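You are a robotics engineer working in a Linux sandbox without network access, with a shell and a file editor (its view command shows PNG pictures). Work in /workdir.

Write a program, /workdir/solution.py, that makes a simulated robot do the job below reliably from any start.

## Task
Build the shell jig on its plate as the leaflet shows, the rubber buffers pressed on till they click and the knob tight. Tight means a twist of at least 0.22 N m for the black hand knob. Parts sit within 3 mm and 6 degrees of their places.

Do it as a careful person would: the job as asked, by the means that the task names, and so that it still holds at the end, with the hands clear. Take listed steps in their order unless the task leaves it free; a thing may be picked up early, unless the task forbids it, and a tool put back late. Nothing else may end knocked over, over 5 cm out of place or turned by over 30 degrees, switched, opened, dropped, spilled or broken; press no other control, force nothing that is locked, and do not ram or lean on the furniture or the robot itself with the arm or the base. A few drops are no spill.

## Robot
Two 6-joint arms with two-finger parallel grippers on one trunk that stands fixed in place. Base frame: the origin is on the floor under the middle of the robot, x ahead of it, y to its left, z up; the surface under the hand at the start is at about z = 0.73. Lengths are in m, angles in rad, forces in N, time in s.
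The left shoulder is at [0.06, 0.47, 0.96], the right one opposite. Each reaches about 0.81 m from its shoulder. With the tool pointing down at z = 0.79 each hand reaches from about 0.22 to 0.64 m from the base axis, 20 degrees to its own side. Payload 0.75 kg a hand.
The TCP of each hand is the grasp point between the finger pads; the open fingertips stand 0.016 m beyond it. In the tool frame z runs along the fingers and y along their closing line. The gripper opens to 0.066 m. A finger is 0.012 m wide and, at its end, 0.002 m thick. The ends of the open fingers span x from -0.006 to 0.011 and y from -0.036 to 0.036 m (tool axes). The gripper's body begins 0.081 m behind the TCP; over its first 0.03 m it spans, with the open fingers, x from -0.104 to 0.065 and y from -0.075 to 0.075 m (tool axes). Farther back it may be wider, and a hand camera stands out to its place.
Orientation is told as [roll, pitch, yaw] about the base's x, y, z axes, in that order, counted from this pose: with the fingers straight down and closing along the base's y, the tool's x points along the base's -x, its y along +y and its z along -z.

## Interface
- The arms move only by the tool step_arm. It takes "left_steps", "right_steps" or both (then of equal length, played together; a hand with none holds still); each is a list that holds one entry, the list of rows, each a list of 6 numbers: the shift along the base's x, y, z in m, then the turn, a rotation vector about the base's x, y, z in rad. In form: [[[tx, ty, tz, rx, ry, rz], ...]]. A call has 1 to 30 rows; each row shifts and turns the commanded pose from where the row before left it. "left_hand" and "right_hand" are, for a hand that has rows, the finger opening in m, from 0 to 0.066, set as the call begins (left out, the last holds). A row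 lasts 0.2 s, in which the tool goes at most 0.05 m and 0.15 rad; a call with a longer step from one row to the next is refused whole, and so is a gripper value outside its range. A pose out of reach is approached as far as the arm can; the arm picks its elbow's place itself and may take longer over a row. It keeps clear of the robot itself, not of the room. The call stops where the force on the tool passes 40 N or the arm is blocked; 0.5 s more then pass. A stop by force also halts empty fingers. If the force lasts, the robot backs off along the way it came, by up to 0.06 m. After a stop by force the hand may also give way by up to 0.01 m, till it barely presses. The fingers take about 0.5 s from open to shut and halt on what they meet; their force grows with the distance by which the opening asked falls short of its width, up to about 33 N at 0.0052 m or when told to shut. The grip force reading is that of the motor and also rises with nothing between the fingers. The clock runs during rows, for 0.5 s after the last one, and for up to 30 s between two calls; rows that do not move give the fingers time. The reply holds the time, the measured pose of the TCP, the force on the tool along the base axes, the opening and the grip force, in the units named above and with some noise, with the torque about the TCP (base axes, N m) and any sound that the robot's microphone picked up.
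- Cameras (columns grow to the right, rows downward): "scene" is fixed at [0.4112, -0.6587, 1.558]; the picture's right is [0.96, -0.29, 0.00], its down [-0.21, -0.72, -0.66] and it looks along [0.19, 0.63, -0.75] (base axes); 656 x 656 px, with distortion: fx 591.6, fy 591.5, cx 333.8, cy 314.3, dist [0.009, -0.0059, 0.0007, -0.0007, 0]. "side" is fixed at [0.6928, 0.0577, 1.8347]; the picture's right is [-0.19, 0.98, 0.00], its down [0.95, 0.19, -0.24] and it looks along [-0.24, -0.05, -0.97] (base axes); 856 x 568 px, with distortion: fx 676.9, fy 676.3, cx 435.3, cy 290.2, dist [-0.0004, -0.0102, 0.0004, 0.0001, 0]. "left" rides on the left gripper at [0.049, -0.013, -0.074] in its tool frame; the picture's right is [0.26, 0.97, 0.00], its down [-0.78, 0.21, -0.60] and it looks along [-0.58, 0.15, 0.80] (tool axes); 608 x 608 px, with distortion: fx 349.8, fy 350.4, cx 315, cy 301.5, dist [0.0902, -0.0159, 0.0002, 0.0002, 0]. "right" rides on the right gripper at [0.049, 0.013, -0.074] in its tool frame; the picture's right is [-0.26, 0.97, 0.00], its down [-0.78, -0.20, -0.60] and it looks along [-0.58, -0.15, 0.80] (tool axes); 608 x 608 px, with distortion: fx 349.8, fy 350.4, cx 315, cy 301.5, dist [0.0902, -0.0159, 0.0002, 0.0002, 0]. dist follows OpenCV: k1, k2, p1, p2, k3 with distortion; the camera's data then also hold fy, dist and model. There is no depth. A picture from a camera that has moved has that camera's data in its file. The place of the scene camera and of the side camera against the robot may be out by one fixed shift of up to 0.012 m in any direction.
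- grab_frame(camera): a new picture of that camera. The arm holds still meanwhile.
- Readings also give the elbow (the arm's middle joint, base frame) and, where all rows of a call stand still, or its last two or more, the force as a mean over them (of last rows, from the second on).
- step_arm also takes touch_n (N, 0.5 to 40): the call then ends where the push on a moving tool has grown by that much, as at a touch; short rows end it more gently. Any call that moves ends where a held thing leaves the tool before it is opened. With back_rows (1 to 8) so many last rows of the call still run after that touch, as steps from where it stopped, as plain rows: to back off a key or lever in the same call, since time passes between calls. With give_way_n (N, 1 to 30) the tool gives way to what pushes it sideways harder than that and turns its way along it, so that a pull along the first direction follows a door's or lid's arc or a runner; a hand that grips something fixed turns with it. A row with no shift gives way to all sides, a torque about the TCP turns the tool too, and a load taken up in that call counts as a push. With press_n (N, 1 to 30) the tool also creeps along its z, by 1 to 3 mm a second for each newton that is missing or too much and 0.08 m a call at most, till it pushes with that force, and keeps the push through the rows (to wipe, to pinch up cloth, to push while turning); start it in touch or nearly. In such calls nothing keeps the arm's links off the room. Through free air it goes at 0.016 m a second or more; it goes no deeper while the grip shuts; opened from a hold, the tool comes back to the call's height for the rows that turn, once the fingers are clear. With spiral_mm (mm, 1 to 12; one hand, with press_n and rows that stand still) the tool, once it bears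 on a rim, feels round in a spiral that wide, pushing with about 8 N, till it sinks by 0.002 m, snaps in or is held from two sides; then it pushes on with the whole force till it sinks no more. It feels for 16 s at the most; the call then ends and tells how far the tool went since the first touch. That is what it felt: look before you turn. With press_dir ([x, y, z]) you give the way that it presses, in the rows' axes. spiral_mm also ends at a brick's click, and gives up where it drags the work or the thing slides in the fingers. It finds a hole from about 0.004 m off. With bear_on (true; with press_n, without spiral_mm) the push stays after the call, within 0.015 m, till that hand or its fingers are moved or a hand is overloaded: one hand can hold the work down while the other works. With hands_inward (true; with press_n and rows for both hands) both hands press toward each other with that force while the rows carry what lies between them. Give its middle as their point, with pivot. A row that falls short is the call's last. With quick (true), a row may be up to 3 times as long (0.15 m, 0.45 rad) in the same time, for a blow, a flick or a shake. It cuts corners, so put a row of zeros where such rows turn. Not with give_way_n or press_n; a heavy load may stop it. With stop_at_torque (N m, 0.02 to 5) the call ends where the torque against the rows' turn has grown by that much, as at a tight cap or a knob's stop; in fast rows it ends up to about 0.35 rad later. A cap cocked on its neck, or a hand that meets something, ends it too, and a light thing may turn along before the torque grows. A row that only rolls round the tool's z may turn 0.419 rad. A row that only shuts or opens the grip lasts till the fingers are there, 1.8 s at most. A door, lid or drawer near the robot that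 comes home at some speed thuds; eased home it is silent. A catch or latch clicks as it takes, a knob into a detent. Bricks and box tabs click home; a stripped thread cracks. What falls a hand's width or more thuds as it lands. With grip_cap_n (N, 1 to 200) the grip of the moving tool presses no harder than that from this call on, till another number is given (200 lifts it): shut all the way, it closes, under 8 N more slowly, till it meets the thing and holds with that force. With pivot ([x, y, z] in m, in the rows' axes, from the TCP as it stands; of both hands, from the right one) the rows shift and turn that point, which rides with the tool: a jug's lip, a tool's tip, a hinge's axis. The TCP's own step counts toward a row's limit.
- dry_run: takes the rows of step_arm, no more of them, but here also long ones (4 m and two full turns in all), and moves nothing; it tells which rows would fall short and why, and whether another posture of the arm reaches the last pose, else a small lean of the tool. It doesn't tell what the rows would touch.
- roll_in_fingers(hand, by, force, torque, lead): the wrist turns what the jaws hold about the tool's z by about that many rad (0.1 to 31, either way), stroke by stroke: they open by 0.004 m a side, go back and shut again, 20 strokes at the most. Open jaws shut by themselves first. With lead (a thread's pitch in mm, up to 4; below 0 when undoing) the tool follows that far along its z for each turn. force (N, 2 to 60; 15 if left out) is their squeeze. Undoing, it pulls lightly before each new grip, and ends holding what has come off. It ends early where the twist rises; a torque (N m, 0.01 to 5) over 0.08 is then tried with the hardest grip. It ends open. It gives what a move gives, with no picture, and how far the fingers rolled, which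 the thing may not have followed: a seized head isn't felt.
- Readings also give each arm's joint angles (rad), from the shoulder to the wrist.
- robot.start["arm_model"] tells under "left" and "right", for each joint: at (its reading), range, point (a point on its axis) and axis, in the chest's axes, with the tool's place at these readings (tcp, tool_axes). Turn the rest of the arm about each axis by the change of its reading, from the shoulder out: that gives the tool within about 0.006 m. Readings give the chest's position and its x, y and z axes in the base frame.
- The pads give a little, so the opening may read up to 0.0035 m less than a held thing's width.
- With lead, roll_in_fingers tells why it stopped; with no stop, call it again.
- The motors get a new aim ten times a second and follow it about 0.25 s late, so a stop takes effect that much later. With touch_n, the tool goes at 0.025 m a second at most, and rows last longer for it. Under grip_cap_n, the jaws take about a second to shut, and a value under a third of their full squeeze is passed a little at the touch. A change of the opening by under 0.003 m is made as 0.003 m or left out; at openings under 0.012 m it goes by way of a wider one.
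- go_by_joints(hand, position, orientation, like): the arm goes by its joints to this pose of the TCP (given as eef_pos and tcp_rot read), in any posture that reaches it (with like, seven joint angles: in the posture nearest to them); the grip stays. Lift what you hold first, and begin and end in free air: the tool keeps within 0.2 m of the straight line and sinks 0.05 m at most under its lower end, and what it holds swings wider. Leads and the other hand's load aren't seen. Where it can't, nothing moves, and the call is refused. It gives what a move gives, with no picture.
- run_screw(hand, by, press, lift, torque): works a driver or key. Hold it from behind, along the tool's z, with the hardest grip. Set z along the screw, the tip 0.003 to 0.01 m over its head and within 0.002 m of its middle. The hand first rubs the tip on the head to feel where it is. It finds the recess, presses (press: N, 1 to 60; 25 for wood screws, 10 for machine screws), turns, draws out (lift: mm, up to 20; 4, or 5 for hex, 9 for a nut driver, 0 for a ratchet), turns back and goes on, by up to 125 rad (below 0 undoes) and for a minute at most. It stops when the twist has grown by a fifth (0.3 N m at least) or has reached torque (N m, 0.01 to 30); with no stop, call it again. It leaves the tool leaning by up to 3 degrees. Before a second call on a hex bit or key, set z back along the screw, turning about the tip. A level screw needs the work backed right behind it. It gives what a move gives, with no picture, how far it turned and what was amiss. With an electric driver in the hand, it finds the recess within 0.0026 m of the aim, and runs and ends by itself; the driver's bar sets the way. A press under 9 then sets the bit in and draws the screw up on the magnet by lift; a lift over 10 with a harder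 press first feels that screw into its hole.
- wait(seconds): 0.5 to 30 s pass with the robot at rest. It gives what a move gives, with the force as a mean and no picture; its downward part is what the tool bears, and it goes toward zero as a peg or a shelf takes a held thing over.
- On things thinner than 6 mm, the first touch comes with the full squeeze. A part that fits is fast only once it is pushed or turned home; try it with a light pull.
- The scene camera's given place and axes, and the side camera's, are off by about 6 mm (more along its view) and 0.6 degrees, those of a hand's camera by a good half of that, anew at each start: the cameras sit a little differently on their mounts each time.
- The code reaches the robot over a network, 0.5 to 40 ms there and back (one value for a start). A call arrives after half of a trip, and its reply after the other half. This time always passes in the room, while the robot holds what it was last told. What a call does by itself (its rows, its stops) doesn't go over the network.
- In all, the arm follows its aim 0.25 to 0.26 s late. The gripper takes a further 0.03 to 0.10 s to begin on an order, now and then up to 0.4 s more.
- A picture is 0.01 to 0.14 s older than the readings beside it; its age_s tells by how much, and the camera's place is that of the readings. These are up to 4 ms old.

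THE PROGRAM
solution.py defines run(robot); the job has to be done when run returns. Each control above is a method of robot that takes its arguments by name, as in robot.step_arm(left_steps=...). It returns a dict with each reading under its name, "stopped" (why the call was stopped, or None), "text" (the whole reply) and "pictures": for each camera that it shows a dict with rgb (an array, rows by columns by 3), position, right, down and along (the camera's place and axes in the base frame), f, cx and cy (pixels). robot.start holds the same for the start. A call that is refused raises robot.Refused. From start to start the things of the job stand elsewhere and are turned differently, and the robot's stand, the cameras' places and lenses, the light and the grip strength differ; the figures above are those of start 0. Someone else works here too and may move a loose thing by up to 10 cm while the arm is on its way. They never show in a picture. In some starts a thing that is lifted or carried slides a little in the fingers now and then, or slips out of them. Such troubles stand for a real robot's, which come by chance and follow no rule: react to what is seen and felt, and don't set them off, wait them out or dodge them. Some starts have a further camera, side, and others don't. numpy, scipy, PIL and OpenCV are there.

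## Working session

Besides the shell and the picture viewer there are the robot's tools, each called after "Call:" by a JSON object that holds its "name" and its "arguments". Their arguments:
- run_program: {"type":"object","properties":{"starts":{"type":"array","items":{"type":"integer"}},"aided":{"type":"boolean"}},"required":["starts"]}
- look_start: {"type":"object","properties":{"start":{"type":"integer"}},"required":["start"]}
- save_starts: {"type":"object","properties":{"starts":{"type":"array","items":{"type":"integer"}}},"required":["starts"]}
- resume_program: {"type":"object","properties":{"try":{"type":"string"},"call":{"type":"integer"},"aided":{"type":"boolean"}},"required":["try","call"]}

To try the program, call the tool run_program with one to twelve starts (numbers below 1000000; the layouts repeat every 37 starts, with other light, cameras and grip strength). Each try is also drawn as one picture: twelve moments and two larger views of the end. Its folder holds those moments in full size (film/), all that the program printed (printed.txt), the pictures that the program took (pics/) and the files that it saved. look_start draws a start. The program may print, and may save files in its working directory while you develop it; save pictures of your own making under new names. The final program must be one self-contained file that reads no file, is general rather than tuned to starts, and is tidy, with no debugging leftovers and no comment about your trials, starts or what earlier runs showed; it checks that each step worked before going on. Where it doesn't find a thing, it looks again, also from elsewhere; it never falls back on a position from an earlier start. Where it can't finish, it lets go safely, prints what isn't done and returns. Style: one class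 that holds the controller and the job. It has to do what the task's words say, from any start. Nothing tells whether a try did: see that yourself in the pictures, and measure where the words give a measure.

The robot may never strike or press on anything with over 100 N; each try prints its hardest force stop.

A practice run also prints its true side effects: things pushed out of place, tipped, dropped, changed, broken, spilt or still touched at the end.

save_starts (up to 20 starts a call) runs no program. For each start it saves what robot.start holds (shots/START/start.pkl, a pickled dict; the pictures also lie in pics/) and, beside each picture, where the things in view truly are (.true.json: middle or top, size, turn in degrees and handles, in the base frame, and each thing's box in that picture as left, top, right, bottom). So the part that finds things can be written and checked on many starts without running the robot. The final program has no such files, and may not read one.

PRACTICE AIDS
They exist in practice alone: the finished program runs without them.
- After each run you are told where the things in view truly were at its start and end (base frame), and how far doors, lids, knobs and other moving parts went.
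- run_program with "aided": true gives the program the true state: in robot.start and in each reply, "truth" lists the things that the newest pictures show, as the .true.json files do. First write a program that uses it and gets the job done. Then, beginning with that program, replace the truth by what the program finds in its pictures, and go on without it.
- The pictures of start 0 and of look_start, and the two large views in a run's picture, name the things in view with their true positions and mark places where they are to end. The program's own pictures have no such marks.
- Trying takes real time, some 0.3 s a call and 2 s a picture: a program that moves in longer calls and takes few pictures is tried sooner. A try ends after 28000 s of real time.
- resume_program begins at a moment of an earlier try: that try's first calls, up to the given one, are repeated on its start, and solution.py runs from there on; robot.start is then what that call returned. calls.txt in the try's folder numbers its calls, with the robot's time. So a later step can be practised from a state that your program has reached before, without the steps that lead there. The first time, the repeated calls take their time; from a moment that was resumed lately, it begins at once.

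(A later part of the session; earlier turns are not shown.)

```bash
cd /workdir && cat src/g4_things.py src/g5_const.py src/g6_finding.py src/g7_grips.py
```

```text
# ---------------------------------------------------------------- the kit (mm)
# The board's frame lies on the mat under the middle of the jig; a part's lies in the middle of its foot.
MAT, MAT_THICK = (-176.5, 138.5, -404.5, 405), 12
PLATE, PLATE_TOP = (-100, 100, -203.3, 170.2), 14.7
BLOCK, BLOCK_TOP = (84.9, 124.7, -375.2, -245.5), 11.7
PLATE_LABEL, MAT_LABEL = (-88.9, -71, -187.9, -112.9), (-176.5, -162.3, -75.4, 75.4)
POST_Y, STUD_Y, PIN_Y, STUD_HIGH = 148.2, -158.3, -186.3, 41.3
SLOT_X, RIB_Y, PEG_X = 24, 62, 56
SHELF = {'low rib': 72.1, 'tall rib': 94.9}
RACK = ('low rib', 'tall rib', 'low rib', 'long rib', 'long rib')
RACK_X, RACK_Y, RACK_PITCH, RACK_HIGH = -10, 216, 43, 21.5
SHELL = (98, 125, 135)
UPRIGHT = pose(turn(EX * np.pi / 2))


def bore(r, x, y, top, bottom, chamfer=1.2):
    return lathe([(r + chamfer, top), (r, top - chamfer), (r, bottom)], x, y)


def board_shape():
    plate = [slab(oblong(*PLATE, 8), 0, PLATE_TOP), bore(5.2, 0, POST_Y, PLATE_TOP, 4),
             bore(4.2, 0, PIN_Y, PLATE_TOP, 4)]
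    for x in (-SLOT_X, SLOT_X):
        plate.append([ring(oblong(x - 6.4 - wider, x + 6.4 + wider, -60.6 - wider, 60.6 + wider), PLATE_TOP - deep)
                      for wider, deep in ((1.2, 0), (0, 1.2), (0, 10.7))])
    block = [slab(oblong(*BLOCK, 3), 0, BLOCK_TOP), bore(5.2, 104, -270.8, BLOCK_TOP, 2, 0.1),
             bore(4.2, 104, -345.1, BLOCK_TOP, 2, 0.1)]
    stud = [lathe([(3.9, PLATE_TOP), (3.9, PLATE_TOP + STUD_HIGH - 1), (2.9, PLATE_TOP + STUD_HIGH)], 0, STUD_Y)]
    cheeks = [slab(oblong(-12, 12, -3.2, 3.2) + (RACK_X + x, RACK_Y + RACK_PITCH * k + y), 0, RACK_HIGH)
              for k in range(len(RACK)) for x in (-45, 45) for y in (-10.2, 10.2)]
    printed = [[ring(oblong(*PLATE_LABEL), PLATE_TOP)], [ring(oblong(*MAT_LABEL), 0)], [ring(oblong(*MAT), 0)]]
    return shape((plate, STILL, 1.5, 0.7), (block, STILL, 1.5, 0.7), (stud, STILL, 1.5, 0.5),
                 (cheeks, STILL, 2, 0.8), (printed, STILL, 2, None))


def arc(wide, high, x0, x1, n):
    t = np.linspace(np.arccos(x0 / wide), np.arccos(x1 / wide), n)
    return np.c_[wide * np.cos(t), high * np.sin(t)]


def rib_piece(half):
    return [slab(np.vstack([half, half[::-1] * (-1, 1)]), -6, 6)], UPRIGHT, 2, 0.6


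def long_rib_shape():
    wide, high = np.array(SHELL[1:]) * np.sqrt(1 - (SLOT_X / SHELL[0]) ** 2)
    slot, floor, chamfer = 6.3, 54.6, 3

    def lip(x, lower=0.0):
        return x, high * np.sqrt(1 - (x / wide) ** 2) - chamfer - lower

    return shape(rib_piece(np.vstack([
        [(60, -10), (60, 0)], arc(wide, high, wide, RIB_Y + slot + chamfer, 16),
        [lip(RIB_Y + slot, 1.5), (RIB_Y + slot, floor), (RIB_Y - slot, floor), lip(RIB_Y - slot)],
        arc(wide, high, RIB_Y - slot - chamfer, slot + chamfer, 8), [lip(slot), (slot, floor)]])))


def cross_rib_shape(kind, y):
    wide, high = np.array(SHELL[::2]) * np.sqrt(1 - (y / SHELL[1]) ** 2)
    shelf, slot, wall = SHELF[kind], 6.5, 43
    half = np.vstack([[(SLOT_X - slot, 0), (SLOT_X - slot, 55.8), (SLOT_X + slot, 55.8), (SLOT_X + slot, 0)],
                      arc(wide, high, wide, wide * np.sqrt(1 - (shelf / high) ** 2), 12), [(wall, shelf)],
                      arc(wide, high, wall, 3, 9)])
    pegs = [lathe([(3.8, shelf), (3.8, shelf + 9), (2.8, shelf + 10)], x) for x in (-PEG_X, PEG_X)]
    return shape(rib_piece(half), (pegs, STILL, 1.5, 0.5))


def star(inset):
    a = np.arange(60) * np.pi / 30
    r = np.interp(np.abs(wrap(5 * a - np.pi / 2)), np.linspace(0, np.pi, 7), (19.7, 19.6, 19.2, 18.4, 17.5, 17.1, 16.9)) - inset
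    return np.c_[r * np.cos(a), r * np.sin(a)]


def kit_shapes():
    def small(*lofts):
        return shape((lofts, STILL, 1, 0.4))

    return {
        'board': board_shape(),
        'long rib': long_rib_shape(),
        'tall rib': cross_rib_shape('tall rib', 0),
        'low rib': cross_rib_shape('low rib', RIB_Y),
        'buffer': small(lathe([(4, 10), (4, 0.5), (4.5, 0), (10, 0), (10, 14), (7, 17)])),
        'post': small(lathe([(4, 0), (5, 1), (5, 10), (10, 10), (10, 38), (8, 40)])),
        'pin': small(lathe([(3, 0), (4, 1), (4, 10), (7, 10), (7, 28), (4, 28), (4, 37), (3, 38)])),
        'sleeve': small(lathe([(9, 0), (9, 18)]), lathe([(5.4, 18), (4.4, 17), (4.4, 1), (5.4, 0)])),
        'strap': small(slab(oblong(-36.5, 36.5, -13, 13, 3), 0, 12),
                       bore(4.4, 3.5, 0, 12, 0), bore(4.4, -24.6, 0, 12, 0)),
        'knob': small(lathe([(8.2, 0), (8.2, 9.3)]), [ring(star(0), 9.3), ring(star(0), 21.3), ring(star(2.7), 24)]),
    }


# ---------------------------------------------------------------- the hand (mm, tool frame)
OPEN = 0.066
# Cuts through a finger: z, x from and to, and y from and to, counted outward from its pad.
FINGER = ((17, -2.3, 7.7, 0, 1.75), (-30, -18.7, 17.2, 4.35, 22), (-47, -23, 23, 6, 23.5), (-51.5, -24, 32, 6.5, 22),
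          (-68, -16, 22, 5.5, 29))


def finger_rings(sign):
    return [ring(oblong(x0, x1, *sorted((sign * y0, sign * y1))), z) for z, x0, x1, y0, y1 in FINGER[::-1]]


def fingertips_shape(gap):
    """The outlines of both fingers' ends, by which a hand's camera finds how it sits."""
    tips = shape(*(([finger_rings(sign)[-2:]], pose(p=sign * gap / 2 * EY), 0.6, None) for sign in (-1, 1)))
    tips.sharp[:] = False
    at_root = tips.point[:, 2] < (FINGER[1][0] + 0.5) / 1000
    tips.one[at_root] = tips.two[at_root]
    return tips


def skin_points(rings, step):
    """Points all over a surface through rings."""
    levels = [a + (b - a) * t for a, b in zip(rings, rings[1:])
              for t in np.linspace(0, 1, 2 + int(abs(b[0, 2] - a[0, 2]) / step))]
    return thinned(np.vstack([loft_edges([level], step)[0] for level in levels]), step) / 1000


FINGER_SKIN = np.vstack([skin_points(finger_rings(1)[-2:], 2.5), skin_points(finger_rings(1)[:-1], 5)])
PALM = [skin_points(slab(oblong(-27, 20, -75, 75), -100, -75), 8),
        skin_points(slab(oblong(-104, -30, -26, 26), -142, -92), 9),
        skin_points(slab(oblong(20, 64, -25, 25), -93, -71), 6),
        skin_points(slab(circle(38), -235, -100), 14)]


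def hand_skin(gap):
    finger = FINGER_SKIN + gap / 2 * EY
    return np.vstack([finger, finger * (1, -1, 1), *PALM])


def hand_mask(view, hand, gap, whole=False):
    """Which pixels of a view the fingers of a hand fill, or the whole hand."""
    pieces = [loft_edges(piece, 2)[0] / 1000 + sign * gap / 2 * EY
              for sign in (-1, 1) for piece in zip(finger_rings(sign), finger_rings(sign)[1:])]
    mask = np.zeros(view.hidden.shape, np.uint8)
    for points in pieces + PALM * whole:
        local = apply(inverse(view.T) @ hand, points)
        pixels = project(view, apply(hand, points[local[:, 2] > 0.4 * np.linalg.norm(local, axis=1)]))
        if len(pixels) > 2:
            cv2.fillConvexPoly(mask, cv2.convexHull(np.round(pixels).astype(np.int32)), 1)
    return cv2.dilate(mask, np.ones((7, 7), np.uint8)) > 0




# The height map: its corner and size in the board's frame, how far the hands may go ahead and to the
# left, and the margins that it tells apart (mm).
MAP_CORNER, MAP_SIZE, BOUNDS = (-420, -680), (700, 1330), (240, 600)
MARGINS = (0, 1, 2, 3, 5, 8, 12, 16)
TABLE_TOP, TRUNK_FRONT, TRUNK_TOP = 0.73, 0.185, 0.835


# ---------------------------------------------------------------- how the small parts look
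# For each kind: its colour, the radius of its patch of that colour, the height of its middle (mm).
LOOKS = {'knob': ('black', 18, 15), 'buffer': ('black', 10, 8.5), 'post': ('red', 11, 24), 'sleeve': ('brass', 8, 9),
         'strap': ('blue', 20, 6), 'pin': ('steel', 6.5, 19)}
SAME_BOTH_WAYS = ('pin', 'sleeve')
SEEK_AREA = (-222, 235, -600, 450)
SEEK_SPOTS = ((-110, -340), (-20, -420), (90, -330), (-30, -260), (130, -190), (-150, -190), (-150, -30), (140, -30),
              (-150, 140), (130, 140), (0, 300), (-120, -500), (110, -500))
SLANTS = ((0, 0), (0.7, 0.15), (-0.7, 0.15))
LEVELS = np.array([-MAT_THICK, 0, BLOCK_TOP, PLATE_TOP]) / 1000


def colour_masks(view, mat_colour):
    """Which pixels have the colour of which parts, judged against the colour of the mat."""
    red, green, blue = np.log(np.maximum(cv2.GaussianBlur(view.image, (0, 0), 1.0), 3) / mat_colour).transpose(2, 0, 1)
    light, warm, lush = (red + green + blue) / 3, red - blue, green - (red + blue) / 2
    shade = np.clip(128 + 100 * light, 0, 255).astype(np.uint8)
    return {'black': ((light < -0.8) | (light < -0.2) & (lush < -0.07)) & (np.abs(warm) < 0.35),
            'red': (lush < -0.35) & (warm > 0.6),
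            'brass': (lush > 0.02) & (warm > 0.85),
            'blue': warm < -0.4,
            'steel': (lush < -0.055) & (np.abs(warm) < 0.24) & (light > -0.3),
            'uneven': cv2.absdiff(shade, cv2.medianBlur(shade, 61)) > 10}


def outline_mask(view, body):
    """The pixels within a body's outline."""
    hull = cv2.convexHull(np.round(project(view, apply(body.T, body.shape.outline))).astype(np.int32))
    return cv2.fillConvexPoly(np.zeros(view.hidden.shape, np.uint8), hull, 1) > 0


def within(box, points, wider=0):
    """Which points (m) lie over a box (mm)."""
    x, y = points[..., 0] * 1000, points[..., 1] * 1000
    return (x > box[0] - wider) & (x < box[1] + wider) & (y > box[2] - wider) & (y < box[3] + wider)


def patches(mask, seen, radius):
    """Cells of a map around which a patch of about that radius stands out."""
    def mean(r):
        return cv2.GaussianBlur((mask & seen).astype(np.float32), (0, 0), r) / np.maximum(
            cv2.GaussianBlur(seen.astype(np.float32), (0, 0), r), 0.1)

    inner = mean(0.6 * radius)
    response = inner - 1.15 * mean(1.2 * radius)
    peaks = (response == cv2.dilate(response, np.ones((2 * int(radius) + 1,) * 2))) & (response > 0.2) & (inner > 0.5)
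    peaks &= cv2.GaussianBlur(seen.astype(np.float32), (0, 0), 0.6 * radius) > 0.8
    return sorted(map(tuple, np.argwhere(peaks)), key=lambda cell: -response[cell])


def ways_to_lie(kind):
    """Axes that a part may have, and whether it then rests on a level face."""
    spins = {'strap': range(0, 360, 10), 'knob': range(0, 72, 12)}.get(kind, [0])
    tilts = [0] if kind == 'strap' else range(0, 91 if kind in SAME_BOTH_WAYS else 181, 30)
    return [(Rotation.from_euler('ZYZ', (heading, tilt, spin), degrees=True).as_matrix(), tilt % 90 == 0)
            for tilt in tilts for heading in range(0, 360, {0: 360, 90: 15, 180: 360}.get(tilt, 30))
            for spin in spins[::3 if tilt % 180 else 1]]


def middle(body):
    return apply(body.T, EZ * LOOKS[body.kind][2] / 1000)


# How far a part may be from a first guess and from where it was last seen, as a twist about its middle:
# one that rests on a level face (True), and one that leans (False). And how far one may be that sits in its place.
GUESS_SPREAD = {True: np.diag([0.004, 0.004, 0.2, 0.004, 0.004, 0.0007]) ** 2,
                False: np.diag([0.2, 0.2, 0.2, 0.005, 0.005, 0.005]) ** 2}
FOLLOWING_SPREAD = {True: np.diag([0.004, 0.004, 0.05, 0.002, 0.002, 0.0005]) ** 2,
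                    False: np.diag([0.04, 0.04, 0.04, 0.0015, 0.0015, 0.0015]) ** 2}
SEATED_SPREAD = np.diag([0.01, 0.01, 0.005, 0.0005, 0.0005, 0.002]) ** 2


def is_plain(part):
    """Whether the view that a part was last fitted to leaves no doubt that it is there."""
    return part.score > 0.42 and part.contrast > (0.15 if part.kind == 'pin' else 0.5)


# ---------------------------------------------------------------- how the parts are held
WIDTH = {'long rib': 12, 'tall rib': 12, 'low rib': 12, 'buffer': 20, 'post': 20, 'pin': 14, 'sleeve': 18,
         'strap': 26, 'knob': 37}
MASS = {'long rib': 0.15, 'tall rib': 0.12, 'low rib': 0.09, 'strap': 0.05, 'sleeve': 0.03, 'pin': 0.03, 'post': 0.03}
# Heights at which the pads may meet a small part (mm), the best one first.
PAD_HEIGHTS = {'buffer': (8.5, 10, 11.5, 7, 13), 'post': (28, 22), 'pin': (19, 22, 16), 'sleeve': (10, 12, 8, 6),
               'strap': (7.5, 9), 'knob': (16, 18, 14)}
# How far a part may sit from where it was taken, and how far if it has slid, as a twist about the pads.
GRIP_SPREAD = np.diag([0.012, 0.02, 0.012, 0.001, 0.0005, 0.001]) ** 2
SLID_SPREAD = np.diag([0.008, 0.1, 0.008, 0.004, 0.0004, 0.004]) ** 2


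def grips(kind, rib):
    """The ways to hold a part: the hand's pose in the part's frame, and what speaks against each."""
    if kind in PAD_HEIGHTS:
        pads = [((x, 1.1 * (kind == 'knob'), z), 0.3 * k + abs(x) / 10) for k, z in enumerate(PAD_HEIGHTS[kind])
                for x in ((0, -12, 12) if kind == 'strap' else (0,))]
        leans = {'strap': range(-48, 49, 6), 'knob': range(-174, 181, 6)}.get(kind, [15, 21, 27, *range(0, 181, 6)])
    else:
        frame, solid = rib.solids[0]
        face = np.flip(solid.grid[len(solid.grid) // 2], 0)
        inside = cv2.distanceTransform(face.astype(np.uint8), cv2.DIST_L2, 3) * solid.size * 1000
        pads, leans = [], range(-50, 51, 5)
        for x, deep in product(range(-72, 73, 6), (17, 25, 33, 41)):
            column = inside[:, int((x / 1000 - solid.low[0]) / solid.size)]
            row = np.argmax(column > 0) + int(deep / 1000 / solid.size)
            if row < len(column) and column[row] > 6.5:
                pads.append(((x, 0, (solid.high[1] - row * solid.size) * 1000), abs(x) / 20 + 3 * (17 / deep) ** 2 - 0.5))
    return [Record(H=pose(R, np.array(pad) / 1000 - R @ PAD), cost=cost) for pad, cost in pads
            for R in (tool_axes(0, np.radians(lean), roll) for lean in leans for roll in (0, np.pi))]


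def likenesses(kind):
    """The turns of a part that make no difference to it."""
    count = {'strap': 1, 'knob': 5}.get(kind, 36 if kind in PAD_HEIGHTS else 2)
    spins = [pose(turn(EZ * 2 * np.pi * k / count)) for k in range(count)]
    if kind in SAME_BOTH_WAYS:
        spins += [spin @ pose(turn(EX * np.pi), EZ * LOOKS[kind][2] / 500) for spin in spins]
    return spins


def strain(q):
    """What speaks against a posture: joints near their limits, above all a stretched elbow, and a twisted wrist."""
    spare = np.minimum(q - LOWEST, HIGHEST - q)
    if spare.min() < 0.04:
        return np.inf
    return 2 * np.maximum(1 - spare / 0.3, 0).sum() + 1.2 / (spare[2] + 0.16) + 0.3 * (abs(q[3]) + abs(q[5]))


# ---------------------------------------------------------------- the leaflet
BACK_OFF, HOVER = 0.035, 0.02
PITCH, KNOB_OPENING, KNOB_STEP = 0.00125, 0.054, np.radians(12)
# By how much the fingers may be opened wider than a part (mm), and what speaks against that and against a tight margin.
SPARES = {12: 0, 7: 1, 4: 2.5}
CRAMPED = {-1: np.inf, 0: np.inf, 1: 4, 2: 1.8, 3: 0.7}
# What a stop on the mat is worth in such terms, and where on the board no part should be left while the jig grows.
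STOP_COST = 4
BUILDING_SITE = (-105, 240, -150, 200)


def place(kind, at, entries=(), points=((0, 0, 0),), heading=0.0, host=None):
    """Where a part goes (mm, on the board or on the part at the place `host`), how high above that it meets
    each mouth that it has to enter, and which of its points must be in line there."""
    return Record(kind=kind, T=pose(turn(EZ * heading), np.array(at) / 1000), entries=np.array(entries) / 1000,
                  points=np.array(points) / 1000, host=host, part=None)


def leaflet():
    """The places of all parts, in the order in which they are filled."""
    tab, slots = ((-60, 0, -10), (60, 0, -10)), ((-SLOT_X, 0, 0), (SLOT_X, 0, 0))
    long_ribs = [place('long rib', (x, 0, PLATE_TOP), [10], tab, np.pi / 2) for x in (SLOT_X, -SLOT_X)]
    cross_ribs = [place(kind, (0, y, PLATE_TOP), [top, 54.6], slots)
                  for kind, y, top in (('tall rib', 0, 130), ('low rib', -RIB_Y, 113), ('low rib', RIB_Y, 113))]
    buffers = [place('buffer', (x, 0, SHELF[rib.kind]), [10], host=rib) for rib in cross_ribs for x in (PEG_X, -PEG_X)]
    return long_ribs + cross_ribs + buffers + [
        place('post', (0, POST_Y, PLATE_TOP - 10), [10]),
        place('sleeve', (0, STUD_Y, PLATE_TOP), [STUD_HIGH]),
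        place('pin', (0, PIN_Y, PLATE_TOP - 10), [10]),
        place('strap', (0, STUD_Y - 3.5, PLATE_TOP + 18), [STUD_HIGH - 18], ((3.5, 0, 0), (-24.6, 0, 0)), np.pi / 2),
        place('knob', (0, STUD_Y, PLATE_TOP + 30), [STUD_HIGH - 30])]
```

```bash
cd /workdir && cat src/c1_motion.py src/c2_room.py src/c3_look.py
```

```text
class JigBuilder:
    """Drives the two arms and builds the shell jig."""

    def __init__(self, robot):
        self.robot = robot
        self.reading = robot.start
        self.shapes = kit_shapes()
        self.grips = {kind: grips(kind, self.shapes[kind]) for kind in WIDTH}
        self.bodies = []
        self.board = None
        self.ground = None
        self.map = None
        self.clicked = False
        self.places = leaflet()
        self.lost = {}
        self.arms = [Record(side=side, error=np.zeros(len(ERROR_SPREAD)), spread=np.diag(ERROR_SPREAD ** 2 + 1e-14),
                            q=None, aim=None, way=None, trim=np.zeros((3, 6)), opening=OPEN, gap=OPEN, mount=None,
                            held=None, source=None, taken=None, grip=None, load=0.0,
                            mat_colour=np.array([115.0, 134, 123]))
                     for side in SHOULDER]
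        self.left, self.right = self.arms
        self.read(robot.start)

    # ------------------------------------------------------------ moving
    def read(self, reply):
        self.reading = reply
        for arm in self.arms:
            q = np.array(reply[arm.side + '_joint angles'])[[0, 1, 3, 4, 5, 6]] * MIRROR[arm.side]
            T, axes, places = chain(arm.side, q)
            q += np.linalg.pinv(np.cross(axes, T[:3, 3] - places).T) @ (reply[arm.side + '_eef_pos'] - T[:3, 3])
            if arm.q is not None:
                kept = np.exp(-np.sqrt(np.abs(q - arm.q).sum() / 0.1))
                arm.error[REST] *= kept
                arm.spread[REST] *= kept
                arm.spread[:, REST] *= kept
                arm.spread[REST, REST] += np.diag(ERROR_SPREAD[REST] ** 2) * (1 - kept ** 2)
            arm.q, arm.gap = q, reply[arm.side + '_finger_gap']
            if arm.held:
                arm.held.T = self.hand(arm) @ arm.grip

    def other(self, arm):
        return self.right if arm is self.left else self.left

    def hand(self, arm, q=None):
        return true_hand(arm.side, arm.q if q is None else q, arm.error, arm.load)

    def joints(self, arm, T):
        return joints_to_read(arm.side, T, arm.error, arm.load)

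    def reaches(self, arm, T):
        q = self.joints(arm, T)
        return bool(((q > LOWEST) & (q < HIGHEST)).all())

    def pose_read(self, arm):
        R = Rotation.from_euler('xyz', self.reading[arm.side + '_tcp_rot']).as_matrix()
        return pose(R @ tool_axes(0, 0), self.reading[arm.side + '_eef_pos'])

    def send(self, arm, aims, pause=1, opening=None, **options):
        """Command the poses `aims` one after the other."""
        rows = []
        for aim in aims:
            twist = twist_between(aim, arm.aim)
            count = int(max(np.linalg.norm(twist[:3]) / 0.145, np.linalg.norm(twist[3:]) / 0.048)) + 1
            for _ in range(count):
                rows.append(np.roll(twist / count, 3).round(4).tolist())
                arm.aim = nudged(arm.aim, np.roll(rows[-1], 3))
        rows += [[0.0] * 6] * pause
        if opening is not None:
            options[arm.side + '_hand'] = float(np.clip(opening, 0, OPEN))
        for k in range(0, len(rows), 30):
            self.read(self.robot.step_arm(**{arm.side + '_steps': [rows[k:k + 30]]}, **options))
            self.clicked |= any(line.startswith('heard') and ('snap' in line or 'click' in line)
                                for line in self.reading['text'].splitlines())
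            if self.reading['stopped']:
                arm.aim = self.pose_read(arm)
                if 'stop_at_torque' in options and 'torque' in self.reading['stopped']:
                    return
                raise RuntimeError('the %s arm was stopped: %s' % (arm.side, self.reading['stopped']))

    def drive(self, arm, path, **options):
        """Bring the joints through the readings `path`. Each is led by what it is going to trail;
        one that has nowhere to go is left slack."""
        q, way, aims = arm.q, np.zeros(6, int), []
        for goal in path:
            moves = np.abs(goal - q) > 0.001
            way, q = np.where(moves, np.sign(goal - q), way).astype(int), np.where(moves, goal, q)
            aims.append(chain(arm.side, q + usual_lag(arm.side, q, way, arm.load) + arm.trim[way, range(6)])[0])
        arm.way = way
        self.send(arm, aims, **options)

    def glide(self, arm, *stops, step=0.006, **options):
        """Move the hand on straight lines through the poses `stops`."""
        vias = [via for ends in zip((self.hand(arm),) + stops, stops) for via in between(*ends, step)]
        self.drive(arm, [self.joints(arm, via) for via in vias], **options)

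    def shift(self, arm, by, **options):
        self.glide(arm, shifted(self.hand(arm), by), **options)

    def come_in(self, arm, T, back, about):
        """Move to T from `back`. Shoulder, elbow and wrist only follow the aim's scatter together if each has
        some way to go, so the hand also turns a little about one of its points."""
        goal = self.joints(arm, T)
        normal = np.r_[turn(EZ * goal[0])[:, 1], 0, 0, 0]
        scatter = np.abs(self.joints(arm, nudged(T, 0.003 * normal)) - goal) + 0.001
        starts = [shifted(nudged(T, angle * normal, apply(T, about)), back)
                  for angle in sorted(np.arange(-0.024, 0.025, 0.004), key=abs)]
        start = max(starts, key=lambda start: self.reaches(arm, start) * min(
            2.5, *(np.abs(self.joints(arm, start) - goal) / scatter)[[1, 2, 4]]))
        self.glide(arm, start, start, T, step=0.005)

    def arrive(self, arm, T, back, points=(PAD,), within=0.0008):
        """Come in to T from `back` till the given points of the hand are in line. The sticky joints repeat
        themselves only on the same way in, so each miss is taken as a trim for the next."""
        along = unit(back)
        for attempt in range(12):
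            self.come_in(arm, T, back, np.mean(points, axis=0))
            miss = (self.joints(arm, T) - arm.q).clip(-0.03, 0.03) * (arm.way != 0)
            arm.trim[arm.way, range(6)] += max(0.7 - 0.15 * attempt, 0.35) * miss
            off = apply(T, points) - apply(self.hand(arm), points)
            if np.linalg.norm(off - 0.7 * np.outer(off @ along, along), axis=1).max() < within * (1 + 0.1 * attempt):
                return
        raise RuntimeError('the %s hand does not come to its place' % arm.side)

    def swing(self, arm, start, end):
        """Joint readings on the plain way between two postures."""
        count = int(np.ceil(np.abs((end - start) * (1.4, 1.4, 1, 0.8, 0.8, 0.6)).max() / 0.06 + 1e-9))
        return [start + (end - start) * k / count for k in range(1, count + 1)]

    def set_fingers(self, arm, opening, **options):
        if opening != arm.opening:
            arm.opening = opening
            self.send(arm, [], pause=4, opening=opening, **options)

    def park_pose(self, arm):
        return pose(tool_axes(0, 0), SHOULDER[arm.side] * (1, 0.95, 1) + (0.25, 0, 0.08))

    def start_arms(self):
        """Take both arms aside, to poses that are then known to be the commanded ones."""
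        for arm in self.arms:
            arm.aim = self.park_pose(arm)
            like = np.insert(joints_for(arm.side, arm.aim) * MIRROR[arm.side], 2, 0)
            self.read(self.robot.go_by_joints(hand=arm.side, position=arm.aim[:3, 3].tolist(),
                                              orientation=[0, 0, 0], like=like.tolist()))

    # ------------------------------------------------------------ keeping clear
    def cells(self, points):
        """Cells of the height map under the points, and the points' heights over the mat (mm)."""
        local = apply(inverse(self.board.T), points) * 1000
        i, j = np.clip(local[:, :2] - MAP_CORNER + 0.5, 0, np.array(MAP_SIZE) - 1).astype(int).T
        return i, j, local[:, 2]

    def chart_ground(self):
        """The height map of what never moves: table, board, the robot's trunk and the bounds of the work place."""
        x, y = np.indices(MAP_SIZE) + np.reshape(MAP_CORNER, (2, 1, 1))
        ahead, aside, _ = apply(self.board.T, np.stack([x, y, 0 * x], -1) / 1000).transpose(2, 0, 1)
        self.ground = np.full(MAP_SIZE, -MAT_THICK, np.float32)
        self.ground[(x > MAT[0]) & (x < MAT[1]) & (y > MAT[2]) & (y < MAT[3])] = 0
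        self.ground[ahead < TRUNK_FRONT] = (TRUNK_TOP - self.board.T[2, 3]) * 1000
        arm_bases = np.hypot(ahead - SHOULDER['left'][0], np.abs(aside) - SHOULDER['left'][1]) < 0.09
        self.ground[arm_bases | (x > BOUNDS[0]) | (y > BOUNDS[1])] = 260
        self.mark(self.ground, self.board)

    def mark(self, height, body):
        i, j, z = self.cells(apply(body.T, body.shape.skin))
        np.maximum.at(height, (i, j), z.astype(np.float32))

    def chart(self, without=None):
        """Make the height maps of all that stands on the table, widened by each of the margins."""
        height = self.ground.copy()
        for body in self.bodies:
            if not any(body is other for other in (without, self.board, self.left.held, self.right.held)):
                self.mark(height, body)
        layers = []
        for r in range(MARGINS[-1] + 1):
            if r in MARGINS:
                layers.append(height + np.float32(0.6 * r))
            height = cv2.dilate(height, cv2.getStructuringElement(cv2.MORPH_RECT if r % 2 else cv2.MORPH_CROSS, (3, 3)))
        self.map = cv2.merge(layers)

    def room(self, points):
        """The widest margin (mm) that all of the points keep; -1 if one is inside something."""
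        i, j, z = self.cells(points)
        return ((-1,) + MARGINS)[int((z[:, None] > self.map[i, j]).all(0).sum())]

    def free(self, hands, points):
        """For many poses of a hand at once, whether these points of it are outside of everything."""
        i, j, z = self.cells((points @ hands[:, :3, :3].transpose(0, 2, 1) + hands[:, None, :3, 3]).reshape(-1, 3))
        return (z > self.map[i, j, 0]).reshape(len(hands), len(points)).all(1)

    def apart(self, arm, points, margin=0.02):
        """Whether the points keep clear of the other arm's hand and of what it holds."""
        other = self.other(arm)
        tree = cKDTree(apply(self.hand(other), self.moving_skin(other)))
        return np.isinf(tree.query(points, distance_upper_bound=margin)[0]).all()

    def moving_skin(self, arm, gap=None):
        skin = hand_skin(arm.gap if gap is None else gap)
        return np.vstack([skin, apply(arm.grip, arm.held.shape.outline)]) if arm.held else skin

    def raised(self, arm, T, height):
        """T lifted to a height, drawn toward the shoulder and tipped as far as the joints' ranges ask."""
        T = shifted(T, EZ * max(height - T[2, 3], 0))
        outward = unit((T[:3, 3] - WRIST_TO_TCP * T[:3, 2] - SHOULDER[arm.side]) * (1, 1, 0))
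        for _ in range(20):
            if self.joints(arm, T)[2] > LOWEST[2] + 0.1:
                break
            T = shifted(T, -0.01 * outward)
        q = self.joints(arm, T)
        q[4] = min(q[4], HIGHEST[4] - 0.05)
        return self.hand(arm, q)

    def route(self, arm, here, T):
        """Joint readings along a clear way between two poses: the plain one, or one that goes over the top."""
        skin, start = self.moving_skin(arm), self.joints(arm, here)
        ends = [(end, self.room(apply(end, skin))) for end in (here, T)]
        for height in (None, 0.06, 0.1, 0.14, 0.18, 0.22, 0.26, 0.3, 0.34):
            stops = [] if height is None else [self.raised(arm, end, self.board.T[2, 3] + height) for end in (here, T)]
            if not all(self.reaches(arm, stop) for stop in stops):
                continue
            if stops:
                path = [self.joints(arm, via) for via in between(here, stops[0], 0.02)]
                path += path[-1:] + self.swing(arm, path[-1], self.joints(arm, stops[1]))
                path += path[-1:] + [self.joints(arm, via) for via in between(stops[1], T, 0.02)]
            else:
                path = self.swing(arm, start, self.joints(arm, T))
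            checks = np.array([start] + path)
            hands = [self.hand(arm, q) for q in np.vstack([checks[1:], (checks[1:] + checks[:-1]) / 2])]
            if all(self.room(apply(hand, skin)) >= min([MARGINS[-2]] + [
                    kept - 2 + 100 * np.linalg.norm(twist_between(hand, end) * (0.2, 0.2, 0.2, 1, 1, 1))
                    for end, kept in ends]) for hand in hands) and self.apart(
                    arm, np.vstack([apply(hand, skin[::3]) for hand in hands])):
                return path
        return None

    def travel(self, arm, T, beside=False):
        """Take the hand to T through free air. The other arm makes way, unless this one is to work beside it."""
        if not beside and np.linalg.norm(self.hand(self.other(arm))[:3, 3] - T[:3, 3]) < 0.45:
            self.park(self.other(arm))
        self.chart()
        here, heading = self.hand(arm), heading_to(arm.side, T[:3, 3])
        detour = pose(tool_axes(heading, 0.4), SHOULDER[arm.side] + turn(EZ * heading) @ (0.42, 0, 0.1))
        for stops in ((here, T), (here, detour, T)):
            legs = [self.route(arm, *ends) for ends in zip(stops, stops[1:])]
            if None not in legs:
                arm.trim[:] = 0
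                return self.drive(arm, sum(legs, []), pause=2)
        raise RuntimeError('no clear way for the %s arm' % arm.side)

    def park(self, arm):
        if np.linalg.norm(self.hand(arm)[:3, 3] - self.park_pose(arm)[:3, 3]) > 0.05:
            self.travel(arm, self.park_pose(arm), beside=True)

    # ------------------------------------------------------------ looking
    def picture(self, camera):
        return make_view(self.robot.grab_frame(camera=camera)['pictures'][camera])

    def body(self, kind, T, fixed=False, rests=True):
        return Record(kind=kind, shape=self.shapes[kind], T=T, fixed=fixed, rests=rests, placed=False, troubles=0, shunned={})

    def landmarks(self):
        return [body for body in self.bodies if body.fixed]

    def find_mount(self, arm):
        """Find how a hand's camera sits, from the outline of the open fingers in its picture."""
        view = make_view(self.robot.start['pictures'][arm.side])
        view.T, view.maps = inverse(self.pose_read(arm)) @ view.T, edge_maps(view)
        tips = [Record(shape=fingertips_shape(arm.gap), T=STILL)]
        fit = search(view, tips, [], view.T[:3, 3], np.diag([0.005] * 3 + [0.003] * 3) ** 2, 2000)
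        arm.mount = inverse(fit.motion) @ view.T
        return fit.score

    def lay_out(self, T):
        """Put the board, with the ribs in their rack, at T."""
        self.board = self.body('board', T, fixed=True)
        self.bodies = [self.board]
        for k, kind in enumerate(RACK):
            place = np.array([RACK_X, RACK_Y + RACK_PITCH * k, 10 * (kind == 'long rib')]) / 1000
            self.bodies.append(self.body(kind, T @ pose(p=place), fixed=True))

    def find_board(self, view):
        """Seek the board all over the table in front of the robot."""
        self.lay_out(pose(p=(0.48, 0.05, TABLE_TOP + MAT_THICK / 1000)))
        centre, view.maps = self.board.T[:3, 3], edge_maps(view)
        fit = search(view, self.bodies, self.bodies, centre, np.diag([0.008, 0.008, 0.04, 0.07, 0.07, 0.008]) ** 2, 30000)
        T = fit.motion @ self.board.T
        self.lay_out(pose(turn(EZ * np.arctan2(T[1, 0], T[0, 0])), (*T[:2, 3], centre[2])))
        self.chart_ground()
        return fit.score

    def look(self, arm):
        """A picture from a hand's camera. The jig's edges in it tell where the hand truly is, which is
        put down to the arm's errors."""
        view, other = self.picture(arm.side), self.other(arm)
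        view.T = self.hand(arm) @ arm.mount
        view.hidden = hand_mask(view, self.hand(arm), arm.gap) | hand_mask(view, self.hand(other), other.gap, True)
        eye, view.maps = view.T[:3, 3], edge_maps(view)
        slopes = error_slopes(arm.side, arm.q, arm.error, arm.load, eye)
        spread = slopes @ arm.spread @ slopes.T
        reach = view.f[0] * np.sqrt(np.trace(spread[:3, :3]) + np.trace(spread[3:, 3:]) / 0.15 ** 2)
        if reach > 10:
            fit = search(view, self.landmarks(), self.bodies, eye, spread, 6000)
        else:
            fit = align(view, self.landmarks(), self.bodies, eye, spread, max(reach, 3))
        view.score = fit.score * (fit.score > 0.35 and fit.count > 40)
        if view.score:
            gain = arm.spread @ slopes.T @ np.linalg.inv(spread)
            arm.spread -= gain @ (spread - fit.spread) @ gain.T
            view.T = inverse(fit.motion) @ view.T
            for _ in range(4):
                arm.error += gain @ twist_between(view.T, self.hand(arm) @ arm.mount)
        return view

    def see_held(self, arm, view):
        """Find in a hand's own view how a part sits between its pads: about as it was taken, or else
        as it has slid. Tells how well its edges agree."""
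        hand = self.hand(arm)
        arm.held.T = hand @ arm.taken
        axes, about = np.kron(np.eye(2), hand[:3, :3]), apply(hand, PAD)
        down = unit(np.cross(np.cross(hand[:3, 1], -EZ), hand[:3, 1]))
        drops = [pose(p=down * deep) for deep in ((0, 0.005) if arm.held.kind in LOOKS else (0, 0.009, 0.018, 0.027))]
        fit, slid = find_again(view, arm.held, self.bodies, about, axes @ GRIP_SPREAD @ axes.T,
                               axes @ SLID_SPREAD @ axes.T, drops)
        if fit.score > 0.35:
            arm.grip = inverse(hand) @ fit.motion @ arm.held.T
        if slid:
            arm.taken = arm.grip
        arm.held.T = hand @ arm.grip
        return fit.score

    def viewpoint(self, arm, target, distance, swivel=0.0, lean=0.0, screens=()):
        """A reachable, clear pose in which the hand's camera sees the target, past the fingertips and the screens."""
        self.chart()
        spot = arm.mount[:3, 3] + distance * unit(np.array([0.008, 0, 0.017]) - arm.mount[:3, 3])
        for more, aside in sorted(product(np.arange(-0.5, 1, 0.05), np.arange(-0.9, 1, 0.3)),
                                  key=lambda change: np.hypot(change[0], 0.7 * change[1])):
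            R = tool_axes(heading_to(arm.side, target) + swivel + aside, lean + more)
            T = pose(R, target - R @ spot)
            if (self.reaches(arm, T) and self.room(apply(T, self.moving_skin(arm, OPEN))) >= MARGINS[-2]
                    and not covered(apply(T, arm.mount[:3, 3]), target + ring(circle(0.008, n=6), 0), screens).any()):
                return T
        return None

    def calibrate(self, arm):
        """Show the plate to a hand's camera from several sides, to learn the arm's errors."""
        inward = -np.sign(SHOULDER[arm.side][1])
        good = 0
        for distance, swivel, lean in ((0.36, 0, 0), (0.3, -0.6, 0.15), (0.28, 0.5, -0.15), (0.26, -0.2, 0.4),
                                       (0.34, -0.3, 0.2), (0.32, 0.3, 0.1)):
            T = self.viewpoint(arm, apply(self.board.T, (-0.02, -0.03 - 0.04 * inward, 0)), distance, swivel * inward, lean)
            if T is not None and good < 3:
                self.travel(arm, T)
                good += self.look(arm).score > 0.45
        if good < 3:
            raise RuntimeError("the %s hand's camera does not make out the plate" % arm.side)
```

```bash
cd /workdir && cat src/c4_parts.py src/c5_plan.py
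```

```text
    # ------------------------------------------------------------ finding the small parts
    def colours(self, arm, view):
        """Give a view its colour masks. The mat's colour is taken from it if it shows enough of the mat."""
        spots = np.stack(np.meshgrid(np.arange(MAT[0] + 8, MAT[1], 8), np.arange(MAT[2] + 8, 200, 8), 0), -1)
        spots = apply(self.board.T, spots.reshape(-1, 3) / 1000)
        pixels = project(view, spots[unit(spots - view.T[:3, 3]) @ view.T[:3, 2] > 0.6])
        u, v = pixels[in_sight(view, pixels)].astype(int).T
        seen = np.log(view.image[v, u] + 1)
        seen = seen[(np.abs(seen @ (-0.5, 1, -0.5) - 0.14) < 0.07) & (np.abs(seen @ (1, 0, -1)) < 0.25)]
        if len(seen) > 40:
            arm.mat_colour = np.exp(np.median(seen, axis=0))
        view.masks = colour_masks(view, arm.mat_colour)

    def refit(self, view, part, spread, reach):
        """Lay a part's edges on those of a view, and judge how well its edges and its colour agree with it."""
        others = [body for body in self.bodies if body is not part]
        fit = align(view, [part], others + [part], middle(part), spread, reach)
        part.T = fit.motion @ part.T
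        points = apply(part.T, part.shape.outline)
        part.shown = (in_sight(view, project(view, points)) & ~covered(view.T[:3, 3], points, others)).mean()
        inside = outline_mask(view, part)
        around = cv2.dilate(inside.view(np.uint8), np.ones((9, 9), np.uint8)) > inside
        colour = view.masks[LOOKS[part.kind][0]]
        part.fill, spill = ((colour & area & ~view.hidden).sum() / ((area & ~view.hidden).sum() + 1)
                            for area in (inside, around))
        part.score, part.contrast = fit.score, part.fill - spill
        part.merit = fit.score + 0.2 * np.log(fit.count + 1) + 0.1 * part.contrast + 0.08 * part.rests
        return fit

    def identify(self, view, kind, way, tries=4):
        """The part of a kind that best explains what a view shows around the ray `way`."""
        eye = view.T[:3, 3]

        def laid(R, level, ray, rests=True):
            part = self.body(kind, pose(R), rests=rests)
            high = self.board.T[2, 3] + level + middle(part)[2] - apply(part.T, part.shape.outline)[:, 2].min()
            part.T = pose(R, eye + ray * (high - eye[2]) / ray[2] - middle(part))
            return part

        spot = middle(laid(np.eye(3), 0, way))
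        i, j, _ = self.cells(spot + np.c_[circle(0.025), np.zeros(32)])
        levels = LEVELS[np.unique(np.abs(self.ground[i, j, None] / 1000 - LEVELS).argmin(1))]
        scale = view.f[0] / ((spot - eye) @ view.T[:3, 2])
        most = 8 if kind == 'strap' else 4
        steps = np.argwhere(np.ones((2 * most + 1,) * 2)) - most
        shifts = steps[:, None] * 0.0025 * scale
        colour = np.pad(view.masks[LOOKS[kind][0]], 1)[None]
        guesses = []
        for R, rests in ways_to_lie(kind):
            part = laid(R, levels[0], way)
            points, tangents = edge_points(view, [part], [part], 0.002 * scale)
            if len(points) > 8:
                pixels, direction = edge_directions(view, points, tangents)
                centre = project(view, middle(part)[None])
                scores = (nearness(view.maps, pixels + shifts, direction).mean(1) + 0.1 * np.log(len(points))
                          + 0.3 * nearness(colour, 0.8 * pixels + 0.2 * centre + shifts, 0).mean(1)
                          - 0.03 * (steps ** 2).sum(1) / most ** 2)
                guesses.append((scores.max(), rests, R, rays(view, centre + shifts[scores.argmax()])[0]))
        guesses.sort(key=lambda guess: -guess[0] - 0.2 * (abs(guess[2][2, 2]) > 0.99))
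        found = []
        for rests, count in ((True, 1 + min(tries, 10)), (False, tries)):
            for _, _, R, ray in [guess for guess in guesses if guess[1] == rests][:count]:
                for level in levels if rests else levels[:1]:
                    found.append(laid(R, level, ray, rests))
                    self.refit(view, found[-1], GUESS_SPREAD[rests], 0.002 * scale)
        for part in sorted(found, key=lambda part: -part.merit)[:2]:
            found.append(Record(**{**vars(part), 'rests': False}))
            self.refit(view, found[-1], GUESS_SPREAD[False], 0.0015 * scale)
        return max(found, key=lambda part: part.merit, default=None)

    def candidates(self, view):
        """Kinds and rays of the coloured patches that nothing known explains."""
        x, y = np.meshgrid(np.arange(*SEEK_AREA[:2], 2), np.arange(*SEEK_AREA[2:], 2), indexing='ij')
        spots = np.stack([x, y, 0 * x], -1) / 1000
        eye = apply(inverse(self.board.T), view.T[:3, 3])
        raised = spots + (eye - spots) * PLATE_TOP / 1000 / eye[2]
        sight = unit(spots - eye) @ self.board.T[:3, :3].T
        pixels = project(view, apply(self.board.T, spots.reshape(-1, 3)))
        seen = in_sight(view, pixels).reshape(x.shape) & (sight @ view.T[:3, 2] > 0.6) & (sight[..., 2] < -0.55)
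        u, v = (pixels.reshape(*x.shape, 2) * seen[..., None] + 0.5).astype(int).transpose(2, 0, 1)
        printed = within(PLATE_LABEL, raised, 2) | within(MAT_LABEL, spots, 2) | within((-32, 32, -62, 62), raised)
        plate = within(PLATE, raised, 2)
        for kind, (colour, radius, _) in LOOKS.items():
            mask = view.masks[colour][v, u]
            if kind == 'pin':
                mask = np.where(plate, view.masks['uneven'][v, u] & within(PLATE, raised, -9), mask)
            for cell in patches(mask & ~printed if kind in ('pin', 'sleeve') else mask, seen, radius / 2):
                foot = apply(self.board.T, raised[cell] if plate[cell] else spots[cell]) + 0.001 * EZ
                if not covered(view.T[:3, 3], foot[None], self.bodies)[0]:
                    yield kind, sight[cell]

    def loose(self, kind=None):
        return [body for body in self.bodies if body.kind in LOOKS and kind in (None, body.kind)
                and not body.placed and all(body is not arm.held for arm in self.arms)]

    def forget(self, part):
        self.bodies = [body for body in self.bodies if body is not part]

    def survey(self, arm, view):
        """Bring the loose parts up to date with a view: follow them, forget those that are gone, add new ones."""
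        self.colours(arm, view)
        for part in self.loose():
            sight = middle(part) - view.T[:3, 3]
            far = np.linalg.norm(sight)
            if far < 0.33 and sight[2] < -0.55 * far and sight @ view.T[:3, 2] > 0.6 * far:
                self.forget(part)
                again = Record(**vars(part))
                self.refit(view, again, FOLLOWING_SPREAD[part.rests], 0.0015 * view.f[0] / far)
                if again.shown > 0.8 and is_plain(again) and far < max(0.2, part.far):
                    part.T, part.far = again.T, far
                if again.shown < 0.8 or again.fill > (0.1 if part.kind == 'pin' else 0.55):
                    self.bodies.append(part)
        for kind, way in self.candidates(view):
            part = self.identify(view, kind, way)
            if part and part.shown > 0.65 and is_plain(part) and all(
                    np.linalg.norm(middle(part) - middle(other)) > 0.013 for other in self.loose()):
                part.far = np.linalg.norm(middle(part) - view.T[:3, 3])
                self.bodies.append(part)

    def look_at(self, spot, distance, slant=0):
        """Survey a spot with the hand that has the nearer view of it. `slant` picks another side to look from."""
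        arms = sorted(self.arms, key=lambda arm: np.linalg.norm(spot - SHOULDER[arm.side]))
        ribs = [body for body in self.landmarks() if body is not self.board]
        for screens, farther, arm in product((ribs, ()), (0, 0.05, 0.1), arms):
            T = None if arm.held else self.viewpoint(arm, spot, distance + farther, *SLANTS[slant % len(SLANTS)], screens)
            if T is not None:
                self.travel(arm, T)
                self.set_fingers(arm, OPEN)
                view = self.look(arm)
                self.survey(arm, view)
                return view
        return None

    def missing(self):
        return [kind for kind in LOOKS
                if sum(body.kind == kind for body in self.bodies) < (6 if kind == 'buffer' else 1)]

    def seek(self, kinds, near=None, rounds=3):
        """Look over the table, round after round from other sides, till all parts of these kinds are known."""
        spots = [apply(self.board.T, (x / 1000, y / 1000, 0)) for x, y in SEEK_SPOTS]
        if near is not None:
            spots = [np.r_[near[:2], spots[0][2]]] + sorted(spots, key=lambda spot: np.linalg.norm(spot - near))
        for slant in range(rounds):
            for spot in spots:
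                if not set(kinds) & set(self.missing()):
                    return
                self.look_at(spot, 0.26 - 0.03 * slant, slant)

    def examine(self, part):
        """Look closely at a loose part and settle how it lies. False if it is not there."""
        doubts = 0
        for slant in range(3):
            view = self.look_at(middle(part), 0.16, slant)
            if not any(part is body for body in self.bodies):
                return False
            if view is not None:
                self.forget(part)
                found = self.identify(view, part.kind, unit(middle(part) - view.T[:3, 3]), 60)
                self.bodies.append(part)
                if found and found.shown > 0.65 and is_plain(found):
                    part.T, part.rests = found.T, found.rests
                    if found.score > (0.5 if part.kind == 'pin' else 0.58):
                        return True
                elif not found or found.shown > 0.65:
                    doubts += 1
        if doubts == 3:
            self.forget(part)
        return doubts < 3

    # ------------------------------------------------------------ choosing grips
    def holds(self, part, T, rise, only=None, skews=(0,)):
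        """For each arm and grip, the easiest way to hold a part that stands at T, and `rise` above that.
        Part and hand may be tipped sideways by one of the skews."""
        kind, found = part.kind, {}
        self.chart(without=part)
        skins = {spare: hand_skin((WIDTH[kind] + spare) / 1000) for spare in SPARES}
        sparse = thinned(skins[min(SPARES)], 0.012)
        upright = [T @ like for like in likenesses(kind)]
        ways = np.array([nudged(way, np.r_[unit(np.cross(way[:3, 1], EZ)) * skew, 0, 0, 0])
                         for way in upright for skew in skews])
        skewed = np.tile(np.abs(skews), len(upright))
        for arm, (k, grip) in product(self.arms, enumerate(self.grips[kind])):
            if only is not None and (arm.side, k) not in only:
                continue
            hands = ways @ grip.H
            wrists = hands[:, :3, 3] - WRIST_TO_TCP * hands[:, :3, 2] - SHOULDER[arm.side]
            far = np.maximum(np.linalg.norm(wrists, axis=1), np.linalg.norm(wrists + rise * EZ, axis=1))
            usable = np.nonzero((hands[:, 2, 2] < -0.55) & (np.abs(hands[:, 2, 1]) < 0.45) & (far < 0.63))[0]
            if not len(usable):
                continue
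            plain = grip.cost + 2 * (1 + hands[:, 2, 2]) + 4 * np.abs(hands[:, 2, 1]) + 10 * skewed
            rough = plain + 20 * np.maximum(far - 0.58, 0) + 0.4 * (unit(wrists[:, :2]) * hands[:, :2, 0]).sum(1)
            best = Record(cost=np.inf)
            for n in sorted(usable[self.free(hands[usable], sparse)], key=lambda n: rough[n]):
                hand, cost = hands[n], plain[n]
                if cost + 0.5 < best.cost:
                    cost += max(strain(self.joints(arm, shifted(hand, up * EZ))) for up in (0, rise))
                    for spare, narrow in SPARES.items():
                        if cost + narrow < best.cost:
                            total = cost + narrow + CRAMPED.get(self.room(apply(hand, skins[spare])), 0)
                            if total < best.cost and self.room(apply(hand, skins[spare] - BACK_OFF * EZ)) > 0:
                                best = Record(cost=total, arm=arm, H=grip.H, T=ways[n], perch=False,
                                              upright=upright[n // len(skews)], opening=(WIDTH[kind] + spare) / 1000)
            if best.cost < np.inf:
                found[arm.side, k] = best
        return found

    def target(self, place):
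        return (place.host.part if place.host else self.board).T @ place.T

    def holds_at(self, part, place):
        """The ways to bring a part to a place. A peg that the arms reach only with a skewed hand gets its
        buffer just set on."""
        T = self.target(place)
        if place.kind == 'knob' and len(place.entries):
            return self.strokes(part, T)
        found = self.holds(part, T, place.entries[0] + 0.01 if len(place.entries) else HOVER)
        if place.kind == 'buffer' and place.host and min((hold.cost for hold in found.values()), default=np.inf) > 6:
            steep = {(side, k) for side in SHOULDER for k, grip in enumerate(self.grips['buffer'])
                     if 0.82 < -grip.H[2, 2] < 0.98}
            skewed = self.holds(part, shifted(T, 0.007 * EZ), 0.01, steep, np.radians(np.arange(-27, 28, 3)))
            found = {**found, **{key: Record(**{**vars(hold), 'cost': hold.cost + 1, 'perch': True})
                                 for key, hold in skewed.items() if key not in found or hold.cost + 1 < found[key].cost}}
        return found

    def strokes(self, knob, T):
        """For each arm and grip, the easiest stroke with the knob at T, of one to three fifths of a turn."""
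        self.chart(without=knob)
        skin, found = hand_skin(KNOB_OPENING), {}
        ways = [T @ pose(turn(-EZ * k * KNOB_STEP)) for k in range(30)]
        for arm, (k, grip) in product(self.arms, enumerate(self.grips['knob'])):
            if -grip.H[2, 2] > 0.85:
                costs = np.array([strain(self.joints(arm, shifted(way @ grip.H, 0.012 * EZ))) for way in ways])
                for n in np.nonzero(costs < np.inf)[0]:
                    costs[n] += CRAMPED.get(self.room(apply(ways[n] @ grip.H, skin)), 0)
                cost, n, steps = min((np.roll(costs, -n)[:steps + 1].max() + 24 / steps, n, steps)
                                     for n in range(30) for steps in (6, 12, 18))
                if cost < np.inf:
                    found[arm.side, k] = Record(cost=cost + grip.cost + 30 * (1 + grip.H[2, 2]), arm=arm, H=grip.H, T=ways[n],
                                                upright=ways[n], perch=False, opening=KNOB_OPENING, steps=steps)
        return found

    def free_spots(self, part):
        """Two free spots on the mat (mm): one that both arms reach, and one where an arm can turn the part over."""
        spots = np.array([(x, y, 0) for x in range(-140, 61, 20) for y in range(-380, 181, 10) if x < -130 or y < -235])
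        at = apply(self.board.T, spots / 1000)
        others = [apply(body.T, body.shape.outline) for body in self.loose() if body is not part] + [at[:1] + EZ]
        crowded = 8 * np.maximum(0.06 + 0.025 * (part.kind == 'strap') - cKDTree(np.vstack(others)).query(at)[0], 0)
        far = np.array([np.linalg.norm((at - shoulder)[:, :2], axis=1) for shoulder in SHOULDER.values()])
        return spots[np.argmin(far.max(0) + crowded)], spots[np.argmin(np.abs(far.min(0) - 0.38) + 2 * crowded)]

    def stops(self, part, lying):
        """Places on the mat where a part can be put down, to be taken anew."""
        shared, roomy = self.free_spots(part)
        if not lying:
            return [place(part.kind, spot, heading=heading) for spot in (shared, roomy)
                    for heading in (np.arange(6) * np.pi / 3 if part.kind == 'strap' else [0])]
        stops = [place(part.kind, roomy) for _ in range(8 * (part.kind != 'strap'))]
        for k, stop in enumerate(stops):
            R = turn(EZ * k * np.pi / 4) @ turn(EY * np.pi / 2)
            stop.T = pose(R, roomy / 1000 + (WIDTH[part.kind] / 2 * EZ - LOOKS[part.kind][2] * R[:, 2]) / 1000)
            stop.points = np.array([LOOKS[part.kind][2] * EZ]) / 1000
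        return stops

    def next_move(self, part, goals):
        """The first move on the easiest way to one of the places `goals`: the hold to take the part by,
        the place to put it, and the hold there."""
        def easiest(holds, nodes):
            return min(((node.rest + holds[key].cost + node.holds[key].cost + part.shunned.get(key, 0), key, node)
                        for node in nodes for key in holds.keys() & node.holds.keys()),
                       key=lambda link: link[0], default=(np.inf, None, None))

        here = self.holds(part, part.T, 0.04)
        nodes = [Record(place=goal, holds=holds, rest=0.0) for goal, holds in goals]
        least = min((hold.cost for node in nodes for hold in node.holds.values()), default=np.inf)
        for lying in (False, True) if here and least < np.inf and part.kind in LOOKS else ():
            if easiest(here, nodes)[0] < least + (4 if lying else 2) * STOP_COST + 2:
                break
            more = [Record(place=stop, holds=self.holds_at(part, stop), rest=np.inf) for stop in self.stops(part, lying)]
            nodes += more
            for node in more + more:
                node.rest = easiest(node.holds, nodes)[0] + STOP_COST
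        cost, key, node = easiest(here, nodes)
        if cost == np.inf:
            raise RuntimeError('there is no way to get at the %s' % part.kind)
        part.shunned[key] = part.shunned.get(key, 0) + 1
        return here[key], node.place, node.holds[key]

    def fingertip_pose(self, part, spot):
        """The easiest way for an arm to set its shut fingertips on a spot of a part: arm, hand pose, point of touch."""
        self.chart(without=part)
        skin, best = hand_skin(0), Record(cost=np.inf)
        for arm, aside, lean, roll in product(self.arms, np.radians(range(-60, 61, 10)), np.radians(range(0, 46, 5)),
                                              np.radians((0, -45, 45, -90, 90))):
            R = tool_axes(heading_to(arm.side, spot) + aside, lean, roll)
            tip = TIP + TIP_SIZE * np.clip(-4 * R[2], -1, 1)
            T = pose(R, spot - R @ tip)
            cost = 4 * lean ** 2 + abs(aside) + strain(self.joints(arm, shifted(T, HOVER * EZ)))
            if cost < best.cost:
                cost += 2 * CRAMPED.get(self.room(apply(T, skin) - 0.003 * EZ), 0)
            if cost < best.cost:
                best = Record(cost=cost, arm=arm, T=T, tip=tip)
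        if best.cost == np.inf:
            raise RuntimeError('no finger gets onto the %s' % part.kind)
        return best.arm, best.T, best.tip
```

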